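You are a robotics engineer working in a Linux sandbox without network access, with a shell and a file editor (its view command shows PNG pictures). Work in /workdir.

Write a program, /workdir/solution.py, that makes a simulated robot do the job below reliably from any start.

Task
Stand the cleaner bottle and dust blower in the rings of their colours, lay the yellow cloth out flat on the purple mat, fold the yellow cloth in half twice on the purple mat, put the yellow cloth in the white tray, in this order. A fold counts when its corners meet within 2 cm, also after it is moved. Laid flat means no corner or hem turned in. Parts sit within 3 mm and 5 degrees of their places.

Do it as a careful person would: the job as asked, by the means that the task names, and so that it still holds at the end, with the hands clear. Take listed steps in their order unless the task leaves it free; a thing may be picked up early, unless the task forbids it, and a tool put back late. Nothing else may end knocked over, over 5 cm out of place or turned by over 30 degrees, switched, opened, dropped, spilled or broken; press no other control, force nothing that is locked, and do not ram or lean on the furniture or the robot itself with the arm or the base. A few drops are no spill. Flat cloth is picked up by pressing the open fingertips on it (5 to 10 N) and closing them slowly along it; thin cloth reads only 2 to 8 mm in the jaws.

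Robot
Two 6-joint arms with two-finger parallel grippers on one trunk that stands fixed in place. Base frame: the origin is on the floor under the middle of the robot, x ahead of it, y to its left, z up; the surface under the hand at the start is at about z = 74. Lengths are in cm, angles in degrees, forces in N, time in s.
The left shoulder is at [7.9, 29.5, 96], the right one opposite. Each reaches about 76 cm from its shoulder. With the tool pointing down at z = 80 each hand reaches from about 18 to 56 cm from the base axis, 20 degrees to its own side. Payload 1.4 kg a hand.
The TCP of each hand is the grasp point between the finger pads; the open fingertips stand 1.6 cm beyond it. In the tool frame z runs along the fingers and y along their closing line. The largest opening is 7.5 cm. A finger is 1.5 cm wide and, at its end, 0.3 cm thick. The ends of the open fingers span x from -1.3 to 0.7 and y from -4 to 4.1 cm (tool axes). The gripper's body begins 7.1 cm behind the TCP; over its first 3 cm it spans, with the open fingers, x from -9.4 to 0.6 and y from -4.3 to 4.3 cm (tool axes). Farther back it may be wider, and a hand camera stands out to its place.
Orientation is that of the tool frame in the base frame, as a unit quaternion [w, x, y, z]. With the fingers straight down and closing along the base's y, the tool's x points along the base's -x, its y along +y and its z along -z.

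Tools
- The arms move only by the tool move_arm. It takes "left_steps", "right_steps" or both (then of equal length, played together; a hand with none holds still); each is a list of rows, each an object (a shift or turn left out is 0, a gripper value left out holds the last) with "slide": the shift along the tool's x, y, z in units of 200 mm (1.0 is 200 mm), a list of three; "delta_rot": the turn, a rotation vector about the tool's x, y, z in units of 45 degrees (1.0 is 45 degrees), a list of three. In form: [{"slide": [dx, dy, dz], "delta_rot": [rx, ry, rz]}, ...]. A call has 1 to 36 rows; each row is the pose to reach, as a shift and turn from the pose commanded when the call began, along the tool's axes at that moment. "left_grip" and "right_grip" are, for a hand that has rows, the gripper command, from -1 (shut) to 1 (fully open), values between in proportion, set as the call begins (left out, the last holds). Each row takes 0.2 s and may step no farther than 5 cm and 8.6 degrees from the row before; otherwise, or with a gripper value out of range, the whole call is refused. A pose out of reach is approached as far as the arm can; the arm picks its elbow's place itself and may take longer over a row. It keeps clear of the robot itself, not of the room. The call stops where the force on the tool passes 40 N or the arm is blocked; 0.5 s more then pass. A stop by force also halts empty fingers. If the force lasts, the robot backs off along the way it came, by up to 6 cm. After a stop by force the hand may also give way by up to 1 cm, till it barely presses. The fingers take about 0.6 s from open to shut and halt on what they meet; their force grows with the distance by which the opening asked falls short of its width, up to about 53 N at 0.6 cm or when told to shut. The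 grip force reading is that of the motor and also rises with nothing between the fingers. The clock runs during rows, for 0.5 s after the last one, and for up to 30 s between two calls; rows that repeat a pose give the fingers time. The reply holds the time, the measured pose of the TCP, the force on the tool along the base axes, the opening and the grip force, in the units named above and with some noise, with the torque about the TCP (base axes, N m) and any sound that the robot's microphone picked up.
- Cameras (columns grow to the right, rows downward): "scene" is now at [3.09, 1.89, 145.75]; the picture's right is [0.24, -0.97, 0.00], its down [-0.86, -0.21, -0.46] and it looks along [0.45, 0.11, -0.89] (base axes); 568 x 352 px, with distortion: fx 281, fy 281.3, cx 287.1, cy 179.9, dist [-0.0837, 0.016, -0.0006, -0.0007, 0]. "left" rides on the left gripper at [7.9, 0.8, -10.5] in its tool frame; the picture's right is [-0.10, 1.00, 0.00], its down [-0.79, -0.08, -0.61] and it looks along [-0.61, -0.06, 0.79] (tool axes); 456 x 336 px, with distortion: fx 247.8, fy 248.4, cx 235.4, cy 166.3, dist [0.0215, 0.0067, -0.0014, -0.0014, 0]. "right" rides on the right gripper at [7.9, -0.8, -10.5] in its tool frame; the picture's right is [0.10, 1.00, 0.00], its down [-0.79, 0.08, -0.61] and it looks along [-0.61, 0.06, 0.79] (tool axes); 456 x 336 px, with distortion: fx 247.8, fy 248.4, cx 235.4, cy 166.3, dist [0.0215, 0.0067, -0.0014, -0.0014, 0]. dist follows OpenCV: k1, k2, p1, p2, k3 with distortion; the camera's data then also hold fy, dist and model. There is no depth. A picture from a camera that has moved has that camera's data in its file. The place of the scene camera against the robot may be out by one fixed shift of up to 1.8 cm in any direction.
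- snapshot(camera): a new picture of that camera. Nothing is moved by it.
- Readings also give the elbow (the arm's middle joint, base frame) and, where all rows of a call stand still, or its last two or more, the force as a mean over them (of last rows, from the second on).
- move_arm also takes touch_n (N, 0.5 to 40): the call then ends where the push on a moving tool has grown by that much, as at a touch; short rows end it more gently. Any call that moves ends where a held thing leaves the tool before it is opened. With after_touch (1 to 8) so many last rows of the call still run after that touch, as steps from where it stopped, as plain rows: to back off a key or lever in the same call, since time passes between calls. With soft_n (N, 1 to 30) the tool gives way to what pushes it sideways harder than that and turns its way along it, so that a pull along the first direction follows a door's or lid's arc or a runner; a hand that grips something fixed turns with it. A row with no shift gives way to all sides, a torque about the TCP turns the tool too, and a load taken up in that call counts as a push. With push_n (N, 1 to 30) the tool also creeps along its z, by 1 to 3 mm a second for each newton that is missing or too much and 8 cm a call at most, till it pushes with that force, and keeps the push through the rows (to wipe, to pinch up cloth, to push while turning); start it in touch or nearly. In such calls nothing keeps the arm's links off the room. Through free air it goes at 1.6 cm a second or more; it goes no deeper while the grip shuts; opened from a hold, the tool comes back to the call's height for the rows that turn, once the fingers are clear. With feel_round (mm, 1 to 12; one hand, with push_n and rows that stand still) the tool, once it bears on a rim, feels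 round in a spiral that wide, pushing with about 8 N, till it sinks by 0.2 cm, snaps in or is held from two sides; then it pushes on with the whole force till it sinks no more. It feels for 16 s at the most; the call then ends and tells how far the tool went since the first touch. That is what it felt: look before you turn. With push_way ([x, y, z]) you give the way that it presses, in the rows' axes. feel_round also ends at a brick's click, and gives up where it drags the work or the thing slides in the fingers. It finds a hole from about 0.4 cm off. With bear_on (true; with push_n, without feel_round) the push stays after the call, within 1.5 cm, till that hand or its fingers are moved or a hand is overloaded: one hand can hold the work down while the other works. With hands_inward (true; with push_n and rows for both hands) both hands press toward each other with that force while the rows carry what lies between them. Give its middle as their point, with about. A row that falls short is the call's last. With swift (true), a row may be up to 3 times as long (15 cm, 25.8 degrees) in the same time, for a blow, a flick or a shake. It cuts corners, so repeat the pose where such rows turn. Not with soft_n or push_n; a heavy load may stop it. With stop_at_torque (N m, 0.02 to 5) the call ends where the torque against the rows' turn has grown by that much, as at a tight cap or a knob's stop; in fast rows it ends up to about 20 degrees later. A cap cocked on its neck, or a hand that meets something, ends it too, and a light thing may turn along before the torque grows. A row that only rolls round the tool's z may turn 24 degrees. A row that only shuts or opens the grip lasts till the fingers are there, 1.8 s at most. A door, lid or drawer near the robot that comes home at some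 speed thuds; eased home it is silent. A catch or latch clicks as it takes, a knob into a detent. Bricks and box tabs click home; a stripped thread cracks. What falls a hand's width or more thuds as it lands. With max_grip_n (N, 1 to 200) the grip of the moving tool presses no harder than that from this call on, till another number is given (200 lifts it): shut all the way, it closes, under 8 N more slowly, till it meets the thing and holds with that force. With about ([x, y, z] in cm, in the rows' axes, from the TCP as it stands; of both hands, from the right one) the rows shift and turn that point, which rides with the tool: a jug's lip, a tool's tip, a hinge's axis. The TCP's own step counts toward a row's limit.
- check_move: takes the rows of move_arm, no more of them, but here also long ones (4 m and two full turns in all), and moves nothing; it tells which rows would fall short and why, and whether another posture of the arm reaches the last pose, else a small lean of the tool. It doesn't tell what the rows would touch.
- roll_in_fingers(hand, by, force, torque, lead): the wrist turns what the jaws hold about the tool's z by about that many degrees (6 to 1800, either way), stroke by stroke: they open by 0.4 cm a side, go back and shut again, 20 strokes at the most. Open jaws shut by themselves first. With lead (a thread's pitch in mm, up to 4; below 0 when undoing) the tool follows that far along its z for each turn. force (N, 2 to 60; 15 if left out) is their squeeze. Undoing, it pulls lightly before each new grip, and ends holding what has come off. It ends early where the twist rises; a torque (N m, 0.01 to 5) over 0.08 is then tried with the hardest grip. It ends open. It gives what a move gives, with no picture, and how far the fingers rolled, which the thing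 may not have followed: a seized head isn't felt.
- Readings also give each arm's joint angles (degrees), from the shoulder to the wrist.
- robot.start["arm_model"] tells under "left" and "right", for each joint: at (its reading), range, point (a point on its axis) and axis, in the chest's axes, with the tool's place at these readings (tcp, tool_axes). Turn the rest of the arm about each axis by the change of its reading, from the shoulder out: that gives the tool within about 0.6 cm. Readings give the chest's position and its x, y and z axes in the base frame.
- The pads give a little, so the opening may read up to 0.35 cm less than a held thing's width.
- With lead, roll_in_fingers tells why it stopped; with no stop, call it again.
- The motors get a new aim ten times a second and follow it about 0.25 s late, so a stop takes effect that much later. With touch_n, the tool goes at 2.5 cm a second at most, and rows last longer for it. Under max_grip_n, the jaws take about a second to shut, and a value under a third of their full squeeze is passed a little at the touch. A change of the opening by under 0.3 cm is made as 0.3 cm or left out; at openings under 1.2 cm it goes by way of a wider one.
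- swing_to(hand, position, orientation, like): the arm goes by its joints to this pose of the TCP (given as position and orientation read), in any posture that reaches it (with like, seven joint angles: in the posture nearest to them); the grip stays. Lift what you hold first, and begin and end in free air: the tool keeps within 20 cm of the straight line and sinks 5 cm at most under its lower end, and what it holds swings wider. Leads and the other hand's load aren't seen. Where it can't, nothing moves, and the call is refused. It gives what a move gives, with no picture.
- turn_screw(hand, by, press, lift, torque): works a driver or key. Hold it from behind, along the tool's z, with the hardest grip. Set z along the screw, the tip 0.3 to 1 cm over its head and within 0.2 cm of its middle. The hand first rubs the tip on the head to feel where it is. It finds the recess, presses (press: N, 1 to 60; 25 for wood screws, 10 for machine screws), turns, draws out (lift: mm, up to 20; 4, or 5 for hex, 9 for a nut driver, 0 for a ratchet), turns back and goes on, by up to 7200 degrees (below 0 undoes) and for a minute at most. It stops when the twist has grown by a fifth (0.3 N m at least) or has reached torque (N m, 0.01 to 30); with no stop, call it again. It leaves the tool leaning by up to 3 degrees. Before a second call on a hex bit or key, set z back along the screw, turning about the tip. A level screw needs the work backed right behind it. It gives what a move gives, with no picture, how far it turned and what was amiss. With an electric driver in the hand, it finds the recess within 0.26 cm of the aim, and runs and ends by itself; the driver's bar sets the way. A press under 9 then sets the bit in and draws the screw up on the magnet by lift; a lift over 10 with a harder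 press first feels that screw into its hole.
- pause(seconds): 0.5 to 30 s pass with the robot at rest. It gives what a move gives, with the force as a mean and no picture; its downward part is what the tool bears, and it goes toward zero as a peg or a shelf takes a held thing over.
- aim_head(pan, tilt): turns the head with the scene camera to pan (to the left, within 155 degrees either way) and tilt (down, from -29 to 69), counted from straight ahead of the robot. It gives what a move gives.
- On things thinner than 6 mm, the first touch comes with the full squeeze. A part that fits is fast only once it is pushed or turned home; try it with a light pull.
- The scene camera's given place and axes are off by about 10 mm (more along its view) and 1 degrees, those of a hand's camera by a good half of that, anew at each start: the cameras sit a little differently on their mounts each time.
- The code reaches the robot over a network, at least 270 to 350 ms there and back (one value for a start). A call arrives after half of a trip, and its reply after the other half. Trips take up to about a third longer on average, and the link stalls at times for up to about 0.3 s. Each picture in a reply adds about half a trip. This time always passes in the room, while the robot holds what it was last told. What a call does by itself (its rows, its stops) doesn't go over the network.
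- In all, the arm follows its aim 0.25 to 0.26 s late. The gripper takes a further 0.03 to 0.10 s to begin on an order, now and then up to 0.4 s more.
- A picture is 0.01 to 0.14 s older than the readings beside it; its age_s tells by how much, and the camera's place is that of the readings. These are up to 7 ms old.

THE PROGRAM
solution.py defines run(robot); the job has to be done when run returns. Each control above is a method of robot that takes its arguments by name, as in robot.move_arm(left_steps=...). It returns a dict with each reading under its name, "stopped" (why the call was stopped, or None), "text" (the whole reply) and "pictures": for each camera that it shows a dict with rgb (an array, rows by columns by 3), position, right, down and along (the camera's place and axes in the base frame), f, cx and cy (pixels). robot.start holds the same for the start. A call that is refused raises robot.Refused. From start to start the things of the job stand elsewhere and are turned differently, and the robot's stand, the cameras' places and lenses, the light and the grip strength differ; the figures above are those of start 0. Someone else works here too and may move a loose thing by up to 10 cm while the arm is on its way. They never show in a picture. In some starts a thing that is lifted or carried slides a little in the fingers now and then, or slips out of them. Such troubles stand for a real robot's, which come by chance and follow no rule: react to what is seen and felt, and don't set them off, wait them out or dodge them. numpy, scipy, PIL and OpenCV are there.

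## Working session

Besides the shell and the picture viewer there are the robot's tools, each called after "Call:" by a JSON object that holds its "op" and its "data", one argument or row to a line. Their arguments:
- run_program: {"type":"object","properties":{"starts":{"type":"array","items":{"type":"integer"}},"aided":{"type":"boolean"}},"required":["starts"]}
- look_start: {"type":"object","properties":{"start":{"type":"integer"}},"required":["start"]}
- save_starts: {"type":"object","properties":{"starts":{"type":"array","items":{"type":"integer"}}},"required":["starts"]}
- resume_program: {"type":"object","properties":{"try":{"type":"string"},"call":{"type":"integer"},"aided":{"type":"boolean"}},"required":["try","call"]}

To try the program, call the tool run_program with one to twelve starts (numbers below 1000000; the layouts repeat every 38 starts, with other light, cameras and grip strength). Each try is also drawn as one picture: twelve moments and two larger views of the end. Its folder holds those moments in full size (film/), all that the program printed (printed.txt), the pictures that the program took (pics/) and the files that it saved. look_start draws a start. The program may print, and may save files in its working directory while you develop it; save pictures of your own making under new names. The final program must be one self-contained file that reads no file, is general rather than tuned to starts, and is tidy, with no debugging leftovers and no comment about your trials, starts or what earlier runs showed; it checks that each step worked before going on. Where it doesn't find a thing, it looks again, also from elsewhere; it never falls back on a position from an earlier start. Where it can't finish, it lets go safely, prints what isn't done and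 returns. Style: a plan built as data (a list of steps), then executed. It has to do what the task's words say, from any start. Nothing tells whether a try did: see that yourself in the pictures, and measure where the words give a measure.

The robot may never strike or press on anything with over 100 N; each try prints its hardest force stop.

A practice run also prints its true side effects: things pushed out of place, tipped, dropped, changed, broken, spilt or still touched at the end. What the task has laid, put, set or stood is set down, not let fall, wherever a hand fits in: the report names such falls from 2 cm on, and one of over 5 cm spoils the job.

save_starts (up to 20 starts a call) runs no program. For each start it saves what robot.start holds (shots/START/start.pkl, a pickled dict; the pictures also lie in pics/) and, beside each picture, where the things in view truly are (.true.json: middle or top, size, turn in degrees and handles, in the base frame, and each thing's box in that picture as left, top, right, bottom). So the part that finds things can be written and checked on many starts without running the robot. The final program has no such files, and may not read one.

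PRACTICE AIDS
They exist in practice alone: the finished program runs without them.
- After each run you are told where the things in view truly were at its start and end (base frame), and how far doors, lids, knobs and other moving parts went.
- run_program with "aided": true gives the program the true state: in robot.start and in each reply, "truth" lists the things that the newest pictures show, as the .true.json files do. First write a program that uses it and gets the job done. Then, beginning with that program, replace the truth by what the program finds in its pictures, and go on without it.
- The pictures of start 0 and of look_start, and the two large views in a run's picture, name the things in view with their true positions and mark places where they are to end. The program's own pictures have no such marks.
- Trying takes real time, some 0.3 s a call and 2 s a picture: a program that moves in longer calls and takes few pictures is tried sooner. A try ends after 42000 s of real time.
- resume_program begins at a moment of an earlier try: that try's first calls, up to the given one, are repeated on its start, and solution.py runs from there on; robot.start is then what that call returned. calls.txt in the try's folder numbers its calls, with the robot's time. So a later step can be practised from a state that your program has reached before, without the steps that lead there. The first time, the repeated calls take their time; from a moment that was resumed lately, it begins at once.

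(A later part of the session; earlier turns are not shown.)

```bash
cd /workdir && ls && ls runs | tail -5 && wc -l src/*.py && cat src/85_fold.py
```

```text
__pycache__
dev
old
pics
runs
shots
solution.py
src
start0
view
149_start27
149_start3
149_start34
149_start5
149_start8
   244 src/10_geometry.py
   137 src/20_rig.py
   176 src/30_survey.py
   208 src/40_things.py
   159 src/50_sheet.py
   180 src/60_job.py
   305 src/70_stand.py
   484 src/80_cloth.py
   194 src/85_fold.py
    35 src/90_plan.py
  2122 total


HALF = 17.7                 # the width of a folded half
BARE = 0.85                 # how far the lower hem is to stand out, so that a pinch takes both layers
FIRST_WAY = 50              # the first fold is laid askew, so that both arms get at the line of the second
SECOND_WAY = 145            # the way in which the second fold is laid
TAUT = 0.8                  # how far each hand is sent outward along that line
ASTRIDE = 5.8               # the opening from which the lower hem is pinched up
SCOOP = 2.8                 # the opening that takes all layers between the fingers


class Folder(Draper):
    """Folds the flat cloth twice and draws it into the tray."""

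    def lying(self, way, depth, width, leeway, what):
        """The edges of the cloth, if it lies on the mat with these measures along a way and across it."""
        quad = Quad(self.survey_bench(), self.survey.mat_yaw + way)
        inner = quad.corners + 0.7 * leeway * unit(quad.middle - quad.corners)
        if not (quad.measures(depth, width, leeway) and quad.ragged < leeway + 0.3 and self.on_mat(inner)):
            raise Setback(f"the yellow cloth does not lie {what} on the mat")
        return quad

    @staticmethod
    def stations(grip, middle, ahead, end, way, run_up, tilt):
        """Fingertips on the way that lifts a fold's line, turns it and lays it down at an end, the hems trailing."""
        (point, axes), rows = grip, []
        point = point + TAUT * unit(point - middle)
        hung = end - run_up * way
        for place, height, turned, tilted in ((middle, 10, 0, 0), ((2 * middle + hung) / 3, 18, 0.3, 0), (hung, 21.5, 1, 0),
                                              (hung, 17.3, 1, 0.3), (end - 14 * way, 14.1, 1, 0.7), (end - 8 * way, 9.5, 1, 1),
                                              (end - 3.5 * way, 4.5, 1, 1), (end - way, 2, 1, 1), (end, 1.5, 1, 1)):
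            spin = turn(UP * turned * wrap(bearing(way) - bearing(ahead)))
            rows.append((place + spin[:2, :2] @ (point - middle), height, turn(at(left_of(way), 0) * tilt * tilted) @ spin @ axes))
        return rows

    def fold(self, ahead, end, way, run_up, tilt):
        """Lifts the cloth by the line that both hands hold; the half that lay ahead of it comes to lie underneath."""
        grips = {hand: (self.place_of(hand), self.worker.tips(hand)[1]) for hand in HANDS}
        middle = np.mean([point for point, _ in grips.values()], 0)
        ways = {hand: [self.above(*row) for row in self.stations(grip, middle, ahead, end, way, run_up, tilt)] for hand, grip in grips.items()}
        self.carry({hand: rows[:3] for hand, rows in ways.items()}, step=2, hold=2)
        self.carry({hand: rows[3:] for hand, rows in ways.items()}, step=1.6, hold=1)
        self.rig.grip(HANDS, 3)
        self.worker.sweep({hand: [shifted(rows[-1], at(way * tilt / 10, 2))] for hand, rows in ways.items()}, step=1.5)
        self.rise(HANDS)

    def hem_misses(self, quad, aside):
        """How far the upper half is to go toward the fold, at a distance right and left of its middle."""
        middle = quad.corners[[0, 3]].mean(0)
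        self.hover({"right": middle}, {"right": facing(bearing(quad.ahead), 25)}, 5)
        bare = bare_hem(self.survey.look("right"), self.worker.table + 0.2, middle, quad.ahead, (-aside, aside))
        if bare is None:
            bare = np.minimum(2 * (HALF - 0.2 - quad.sides[[0, 2]]), -0.1)
        return dict(zip(("right", "left"), BARE - bare))

    def match_hems(self):
        """Slides the upper half of the first fold till the lower hem stands out evenly and by very little."""
        aside = SIDE / 2 - 5
        for attempt in range(6):
            quad = self.lying(FIRST_WAY, HALF + 0.5, SIDE + 0.5, 3.5, "folded")
            misses = self.hem_misses(quad, aside)
            slack = 1 + attempt / 6
            if abs(misses["left"] + misses["right"]) < 0.4 * slack and abs(misses["left"] - misses["right"]) < 0.5 * slack:
                return
            points = {hand: quad.corners[1:3].mean(0) - (4 if misses[hand] > -0.2 else 13) * quad.ahead + sign * aside * quad.left
                      for hand, sign in SIGN.items()}
            ends = {hand: self.above(points[hand] + (max(miss, 0) + 2.5) * quad.ahead, 0, facing(bearing(-quad.left), 8))
                    for hand, miss in misses.items()}
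            axes = {hand: self.worker.reaching(hand, end)[1] for hand, end in ends.items()}
            self.hover(points, axes, 3.5, opening=0)
            self.press(points, axes, 4, 0.3)
            drift = 0.3 * np.clip(min(misses.values()), 0, 2) * quad.left
            self.slide({hand: (miss + 0.25 * np.sign(miss)) * quad.ahead + drift for hand, miss in misses.items() if abs(miss) > 0.12})
            self.rise(HANDS, 5)
        raise Setback("the hems of the yellow cloth do not meet")

    def middle_of(self, hand, place, inward, axes):
        """The middle of a long edge, as seen by the hand that is to pinch it."""
        tips = shifted(self.above(place + 6 * inward * (axes[:2, 0] @ inward > 0), 0, axes), -12.5 * axes[:, 2])
        self.worker.travel(hand, self.worker.reaching(hand, tips), opening=0, hold=1, max_grip_n=200)
        sheet, along = self.sheet(hand), left_of(inward)
        ends = [side * sheet.edge_offset(place + 6.5 * inward - side * HALF * along, side * along, 3, 4.5) for side in (1, -1)]
        return place + np.nan_to_num([np.mean(ends), sheet.edge_offset(place, inward, 2.5, 4.5)]) @ [along, inward]

    def fold_once(self):
        """Lifts the cloth by its middle line, lays it down folded and matches its hems."""
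        quad = self.lying(0, SIDE, SIDE, 1.6, "flat")
        places = {"left": quad.corners[2:].mean(0), "right": quad.corners[:2].mean(0)}
        axes = {hand: facing(bearing(-sign * quad.left), 8) for hand, sign in SIGN.items()}
        points = {hand: self.middle_of(hand, places[hand], -sign * quad.left, axes[hand]) - INSET * sign * quad.left for hand, sign in SIGN.items()}
        self.pinch_line(points, axes)
        way = heading(self.survey.mat_yaw + FIRST_WAY)
        middle = self.spot(max(41.5, self.near + 20), min(self.robot_line + 4, self.tray_side - 21.5))
        self.fold(quad.ahead, middle + (HALF / 2 - 1.2) * way, way, 22, 0)
        self.match_hems()

    def press_heels(self, hand, point, axes, opening, force=FIRM):
        """Presses the lowest corners of the open, leaning fingertips on a point; gives where they have come to rest."""
        heel = 0.7 * np.sign(-axes[2, 0]) * axes[:, 0]
        self.worker.sweep({hand: [self.above(point - heel[:2], 3.5, axes)]}, opening=opening, hold=1)
        self.press({hand: point - heel[:2]}, {hand: axes}, force, 0.3)
        return self.fingertips(hand) + heel

    def press_spine(self, place, inward):
        """Presses the left hand on the middle of the first fold."""
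        hand, yaw = "left", bearing(inward)
        axes = max(facing(yaw + 180, -20), facing(yaw, 20), key=lambda axes: min(self.arms[hand].slack(self.touching(place, axes, 4)), 4))
        return self.press_heels(hand, self.middle_of(hand, place, inward, axes) + 0.6 * inward, axes, GATHER)[:2], axes

    def press_hems(self, aim, inward, axes):
        """Presses the right hand on the lower hem and closes the fingers a little, till that is seen to rise between them."""
        hand, along = "right", left_of(inward)
        for _ in range(7):
            heel = self.press_heels(hand, aim, axes, ASTRIDE)
            self.gather([hand], (GATHER,))
            sheet = self.sheet(hand, heel[2] - 0.15 - self.worker.table)
            edge = np.mean([sheet.edge_offset(heel[:2] + aside * along, inward, 3) for aside in (-4.5, 4.5)])
            if np.isnan(edge):
                break
            if edge < 0.8 and sheet.edge_offset(heel[:2] + 3 * inward, inward, 5, 1.5, 0) + 3 > edge + 0.5:
                return
            self.bear_down([hand], FIRM, hold=1, opening=ASTRIDE)
            self.rise([hand], 2.5)
            aim = aim + 0.6 * (edge + 0.1) * inward
            if abs(edge + 0.1) < 0.3:
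                self.press_heels(hand, aim + 2 * inward, axes, ASTRIDE, 4)
                self.slide({hand: 0.6 * inward})
                self.rise([hand], 2.5)
        raise Setback("the fingers do not get the lower hem")

    def pinch_ridge(self, heels, axes):
        """Shuts both pressed hands on the ridge between them; one that this leaves empty pinches once more, farther in."""
        self.gather(HANDS, CLOSING)
        for hand, farther in zip(HANDS, (1, 0.6)):
            if self.arms[hand].gap < EMPTY:
                self.rise([hand], 2.5)
                self.press_heels(hand, heels[hand] + farther * unit(heels[other(hand)] - heels[hand]), axes[hand], GATHER)
                self.gather([hand], CLOSING)
        self.held.update(HANDS)
        self.carry({hand: [shifted(self.worker.tips(hand), at(0.4 * unit(heels[hand] - heels[other(hand)]), 2))] for hand in HANDS}, step=0.6)

    def fold_twice(self):
        """Raises a ridge across the middle of the strip, takes it at both ends and lays the strip down by that line."""
        quad = self.lying(FIRST_WAY, HALF, SIDE, 2.2, "folded")
        heels, axes = {}, {"right": facing(bearing(quad.ahead), 34)}
        heels["left"], axes["left"] = self.press_spine(quad.corners[1:3].mean(0), -quad.ahead)
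        place = quad.corners[[0, 3]].mean(0)
        seen = self.middle_of("right", place, quad.ahead, axes["right"])
        heels["right"] = seen + 0.3 * quad.ahead - (seen - place) @ quad.left / 2 * quad.left
        self.press_hems(heels["right"], quad.ahead, axes["right"])
        self.pinch_ridge(heels, axes)
        end = self.spot(max(39, self.near + 9), min(self.robot_line + 8, self.tray_side - 21))
        self.fold(quad.left, end, heading(self.survey.mat_yaw + SECOND_WAY), 28, 30)
        self.lying(SECOND_WAY, HALF, HALF, 2.2, "folded twice")

    def in_compartment(self):
        """Whether the folded cloth lies in the tray's large compartment."""
        middle, yaw = self.worker.in_tray(CLOTH_SPOT), self.worker.tray[1]
        quad = Quad(Sheet(self.worker.overview(), self.survey, TRAY_FLOOR + 0.4), yaw)
        inside = np.abs((quad.corners - middle[:2]) @ turn([0, 0, yaw])[:2, :2]).max() < COMPARTMENT / 2 + 0.5
        return inside and quad.measures(HALF, HALF, 2.8)

    @staticmethod
    def leading(way, tilt):
        """Tool axes for a hand that leads along a way with one finger above the other."""
        return turn(at(heading(way + 90), 0) * tilt) @ facing(way - 90)

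    def scoop(self, quad):
        """Slips the lower finger under the last fold and shuts the jaws on all layers; gives how far in they hold."""
        edge, way, axes = quad.corners[1:3].mean(0) + 1.2 * quad.left, quad.ahead, self.leading(bearing(quad.ahead), 57)
        lower = axes[:, 1] * (SCOOP / 2 + 0.3)
        start = edge + 1.3 * way - lower[:2]
        self.hover({"left": start + way}, {"left": axes}, 5, SCOOP)
        self.press({"left": start}, {"left": axes}, 3, -lower[2])
        self.slide({"left": -3.3 * way}, 3, step=0.2)
        self.slide({"left": 0.8 * way}, 3, step=0.3)
        self.rig.grip(["left"], 0)
        self.held.add("left")
        return (edge - self.fingertips("left")[:2]) @ way

    def draw_into_tray(self):
        """Draws the cloth by its last fold over the tray's rim, so that its layers stay together."""
        worker, quad = self.worker, self.lying(SECOND_WAY, HALF, HALF, 2.2, "folded twice")
        end = HALF / 2 + 0.8 - self.scoop(quad)
        first, last = bearing(quad.ahead), worker.tray[1] + 90
        way = [self.above(self.place_of("left") + 5 * unit(quad.ahead + heading(last)), 3, self.leading(first + wrap(last - first) / 4, 52))]
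        way += [(worker.in_tray((CLOTH_SPOT[0], aside), height), self.leading(last + askew, tilt))
                for aside, height, askew, tilt in ((-19, 5, 15, 48), (-12, 5.5, 5, 46), (end - 8, 4.5, 0, 44), (end, 2.4, 0, 36))]
        self.carry({"left": way}, step=1.2, hold=1)
        self.rig.grip(["left"], 2)
        worker.sweep({"left": [shifted(way[-1], at(2.8 * heading(last), 3.4))]}, step=0.8)
        self.rise(["left"])
        if not self.in_compartment():
            raise Setback("the yellow cloth does not lie folded in the tray")
```

```bash
cd /workdir && cat src/90_plan.py src/50_sheet.py
```

```text
# ---------------------------------------------------------------- the plan

# What is to be done, by whom and how, and how many steps to go back after a setback.
Step = collections.namedtuple("Step", "words hand act arguments back")
PLAN = [Step("stand the cleaner bottle in the blue ring", Stander, Stander.stand, (BOTTLE,), 0),
        Step("stand the dust blower in the red ring", Stander, Stander.stand, (BLOWER,), 0),
        Step("lay the yellow cloth flat on the mat", Spreader, Spreader.spread, (), 0),
        Step("fold the yellow cloth in half", Folder, Folder.fold_once, (), 1),
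        Step("fold the yellow cloth in half again", Folder, Folder.fold_twice, (), 2),
        Step("put the yellow cloth in the tray", Folder, Folder.draw_into_tray, (), 3)]
SETBACKS = 4


def run(robot):
    worker = Worker(robot)
    crafts = {kind: kind(worker) for kind in (Stander, Spreader, Folder)}
    done, setbacks = 0, 0
    try:
        worker.calibrate()
        while done < len(PLAN):
            step = PLAN[done]
            try:
                getattr(crafts[step.hand], step.act.__name__)(*step.arguments)
                done += 1
            except Setback as setback:
                crafts[step.hand].put_down()
                setbacks += 1
                if setbacks > SETBACKS:
                    raise Trouble(setback)
                done -= step.back
    except (Trouble, robot.Refused) as trouble:
        print(f"Stopped: {trouble}. Not done: {'; '.join(step.words for step in PLAN[done:])}.")
    worker.park()


# ---------------------------------------------------------------- the cloth in a picture

SIDE = 35.4
DIAGONAL = SIDE * math.sqrt(2)
INSET = 2.1             # from a hem to the middle of a pinch whose ridge crosses it


def own_fingers(view):
    """Mask of what a hand's own fingers and body hide from its camera."""
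    mask = np.zeros(view.hue.shape, np.uint8)
    if view.name in HANDS:
        finger = np.array([(x, view.gap / 2 + y, z) for z, xs, ys in ((TIP, (-0.8, 0.7), (0, 0.4)), (-7, (-9.4, 0.7), (0, 2.4)))
                           for x in xs for y in ys])
        body = np.array([(x, y, z) for x in (-9.4, 0.7) for y in (-6.2, 6.2) for z in (-6.8, -9)])
        for part in (finger, finger * [1, -1, 1], body):
            pixels = view.project(view.hand_pose[0] + part @ view.hand_pose[1].T)
            cv2.fillConvexPoly(mask, cv2.convexHull(np.clip(pixels, -2000, 2000).astype(np.int32)), 1)
    return cv2.dilate(mask, np.ones((13, 13)))


class Sheet:
    """The outline of the cloth on the table, anticlockwise, as one picture shows it."""

    SPACING = 0.25

    def __init__(self, view, survey, height=0.2):
        pixels = np.argwhere(view.colour("yellow"))[:, ::-1]
        x, y = survey.to_mat(view.on_plane(pixels, survey.table)).T
        mask = np.zeros(view.hue.shape, np.uint8)
        mask[pixels[:, 1], pixels[:, 0]] = (np.abs(x) < MAT[0] / 2 + 0.5) & (np.abs(y) < 53)
        patches = outlines(cv2.morphologyEx(mask, cv2.MORPH_OPEN, np.ones((3, 3))), 150)
        if not patches:
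            raise Setback("the yellow cloth is not in sight")
        patches.sort(key=lambda outline: -cv2.contourArea(outline.astype(np.float32)))
        patches = [self.traced(view, pixels, survey.table + height) for pixels in patches]
        self.points, self.sure = patches[0][:, :2], patches[0][:, 2] > 0.99
        self.share = cv2.contourArea(self.points.astype(np.float32)) / SIDE ** 2
        self.borders = np.vstack([np.c_[rows[:, :2], -outward(rows[:, :2])][rows[:, 2] > 0.99] for rows in patches])

    def traced(self, view, pixels, z):
        """Evenly spaced points of an outline, with whether each is a true edge."""
        normals = outward(pixels, 2)
        pixels = steepest(view.smooth @ np.float32([0.5, 0.5, -1]), pixels, -normals, 2)[0]
        sure = view.shows(pixels, 4) & (sample(own_fingers(view), pixels) == 0)
        rows = np.c_[view.on_plane(pixels, z)[:, :2].clip(-150, 150), sure]
        if cv2.contourArea(rows[:, :2].astype(np.float32), True) < 0:
            rows = rows[::-1]
        along = np.cumsum(length(rows[:, :2] - np.roll(rows[:, :2], 1, 0)))
        return np.array([np.interp(np.arange(0, along[-1], self.SPACING), along, column, period=along[-1]) for column in rows.T]).T

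    def extreme(self, way):
        """Index of the point that lies farthest along a way."""
        return (self.points @ way).argmax()

    def tip_near(self, place, way):
        """The point that stands out farthest along a way near a place, or that place if none is to be seen."""
        close = (length(self.points - place) < 5) & self.sure
        index = np.where(close, self.points @ way, -np.inf).argmax()
        return self.points[index] if close[np.arange(index - 2, index + 3) % len(close)].all() else place

    def inner_points(self):
        """Points inside of the outline, the farthest from it first."""
        points, contour = self.points.mean(0) + grid(18, 2), self.points.astype(np.float32)
        depths = np.array([cv2.pointPolygonTest(contour, point.tolist(), True) for point in points])
        return points[np.argsort(-depths)[:(depths > 2).sum()]]

    def side_grip(self, index, other_end, side, least):
        """Where to pinch the side that leaves a hem's end, beyond what is turned in there, and how far that is from the hem."""
        tip, out = self.points[index], unit(self.points[index] - other_end)
        depths, widths = ((self.points[(index + side * np.arange(90)) % len(self.points)] - tip) @ np.c_[side * left_of(out), out]).T
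        margins = least + np.array([0, 1.6, 3.2])
        before, width, beyond = (np.interp(margins + step, np.maximum.accumulate(depths), widths) for step in (-2, 0, 2))
        best = np.maximum(beyond - before, 1.2).argmin()
        return tip + margins[best] * side * left_of(out) + (width[best] - INSET) * out, margins[best]

    def hems(self, index, span=4.0):
        """The directions in which the outline leaves one of its points."""
        steps = round(span / self.SPACING)
        return [unit(self.points[(index + way * steps) % len(self.points)] - self.points[index]) for way in (1, -1)]

    def corner(self, index, span=4.0):
        """A point of the outline, the way into the cloth from it and its inner angle."""
        ahead, back = self.hems(index, span)
        angle = (bearing(back) - bearing(ahead)) % 360
        return self.points[index], heading(bearing(ahead) + angle / 2), angle

    def tips(self):
        """Indices of the points that stand out, the sharpest first."""
        found = []
        for index in sorted({self.extreme(heading(way)) for way in range(0, 360, 15)}, key=lambda k: max(self.corner(k)[2], 60)):
            if self.sure[index] and all(length(self.points[index] - self.points[known]) > 3 for known in found):
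                found.append(index)
        return found

    def bulge(self, first, last):
        """How far the outline from one point on to another strays from their chord."""
        points = self.points[np.arange(first, first + (last - first) % len(self.points) + 1) % len(self.points)]
        return np.abs((points - points[0]) @ left_of(unit(points[-1] - points[0]))).max()

    def edge_offset(self, place, inward, reach, span=1.6, straight=0.8):
        """How far inward of a place the edge runs that has the cloth on that side; not a number if none is seen."""
        across, along = ((self.borders[:, :2] - place) @ np.c_[inward, left_of(inward)]).T
        near = (np.abs(across) < reach) & (np.abs(along) < span) & (self.borders[:, 2:4] @ inward > straight)
        return np.median(across[near]) if near.sum() > 3 else math.nan


class Quad:
    """The four straight edges that fit an outline best."""

    def __init__(self, sheet, yaw):
        box = cv2.boxPoints(cv2.minAreaRect(sheet.points.astype(np.float32)))
        yaw += wrap(bearing(box[1] - box[0]) - yaw, 90)
        indices = [sheet.extreme(heading(yaw + way)) for way in (-135, -45, 45, 135)]
        self.tips = tips = sheet.points[indices]
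        self.angles = np.array([sheet.corner(index, 3)[2] for index in indices])
        normals, offsets = [], []
        for a, b in zip(tips, np.roll(tips, -1, 0)):
            along, across = ((sheet.points - a) @ np.c_[unit(b - a), left_of(unit(b - a))]).T
            points = np.vstack([a, b, sheet.points[(np.abs(across) < 2.5) & (along > 1) & (along < length(b - a) - 1)]])
            line = cv2.fitLine(points.astype(np.float32), cv2.DIST_L1, 0, 0.01, 0.01).ravel().astype(float)
            normals.append(left_of(line[:2]) * np.sign(line[:2] @ (b - a)))
            offsets.append(normals[-1] @ line[2:])
        normals, offsets = np.array(normals), np.array(offsets)
        # Anticlockwise from the near right corner; the sides are the right, far, left and near one.
        self.corners = np.array([np.linalg.lstsq(normals[[k - 1, k]], offsets[[k - 1, k]], rcond=None)[0] for k in range(4)])
        self.sides = length(np.roll(self.corners, -1, 0) - self.corners)
        self.middle = self.corners.mean(0)
        self.left = unit(self.corners[2:].sum(0) - self.corners[:2].sum(0))
        self.ahead = -left_of(self.left)
        self.ragged = np.abs((sheet.points @ normals.T - offsets).min(1)).max()
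        self.blunt = length(sheet.points - self.corners[:, None]).min(1)

    def hems(self, k):
        return unit(self.corners[[(k + 1) % 4, k - 1]] - self.corners[k])

    def measures(self, depth, width, leeway):
        """Whether its sides are as long as given."""
        return np.abs(self.sides - [depth, width, depth, width]).max() < leeway


def bare_hem(view, z, middle, way, ends):
    """How far the lower hem of a fold stands out at two places along it, or None; the upper hem shows as a dark line."""
    along, across = np.arange(-14, 14.1, 0.5), np.arange(-3, 8, 0.05)
    pixels = view.project(at(middle + along[:, None, None] * left_of(way) + across[:, None] * way, z))
    light = sample(view.rgb @ np.float32([0.5, 0.5, 0]), pixels) + 1
    yellow = sample(view.colour("yellow"), pixels) > 0.5
    seen = (yellow[:, :120].sum(1) > 10) & ~yellow[:, 0] & view.shows(pixels[:, 40]) & (sample(own_fingers(view), pixels[:, 70]) == 0)
    if seen.sum() < 20:
        raise Setback("the yellow cloth is not where it was seen")
    dips = 1 - light / cv2.morphologyEx(light, cv2.MORPH_CLOSE, np.ones((1, 15)))
    dips = np.array([np.roll(row, -first)[:100] for row, first in zip(dips[seen], yellow[seen].argmax(1))])
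    dips[:, :4] = 0
    dips = cv2.GaussianBlur(np.minimum(dips, 0.3), (9, 1), 2)
    lines = grid(3.5, 0.05) + 1
    at_along = lines.mean(1)[:, None] + np.diff(lines) * along[seen] / np.diff(ends)
    scores = dips[np.arange(len(dips)), np.clip(np.round(at_along / 0.05).astype(int), 0, 99)].mean(1)
    return lines[scores.argmax()] - 0.2 if scores.max() > 0.06 else None
```

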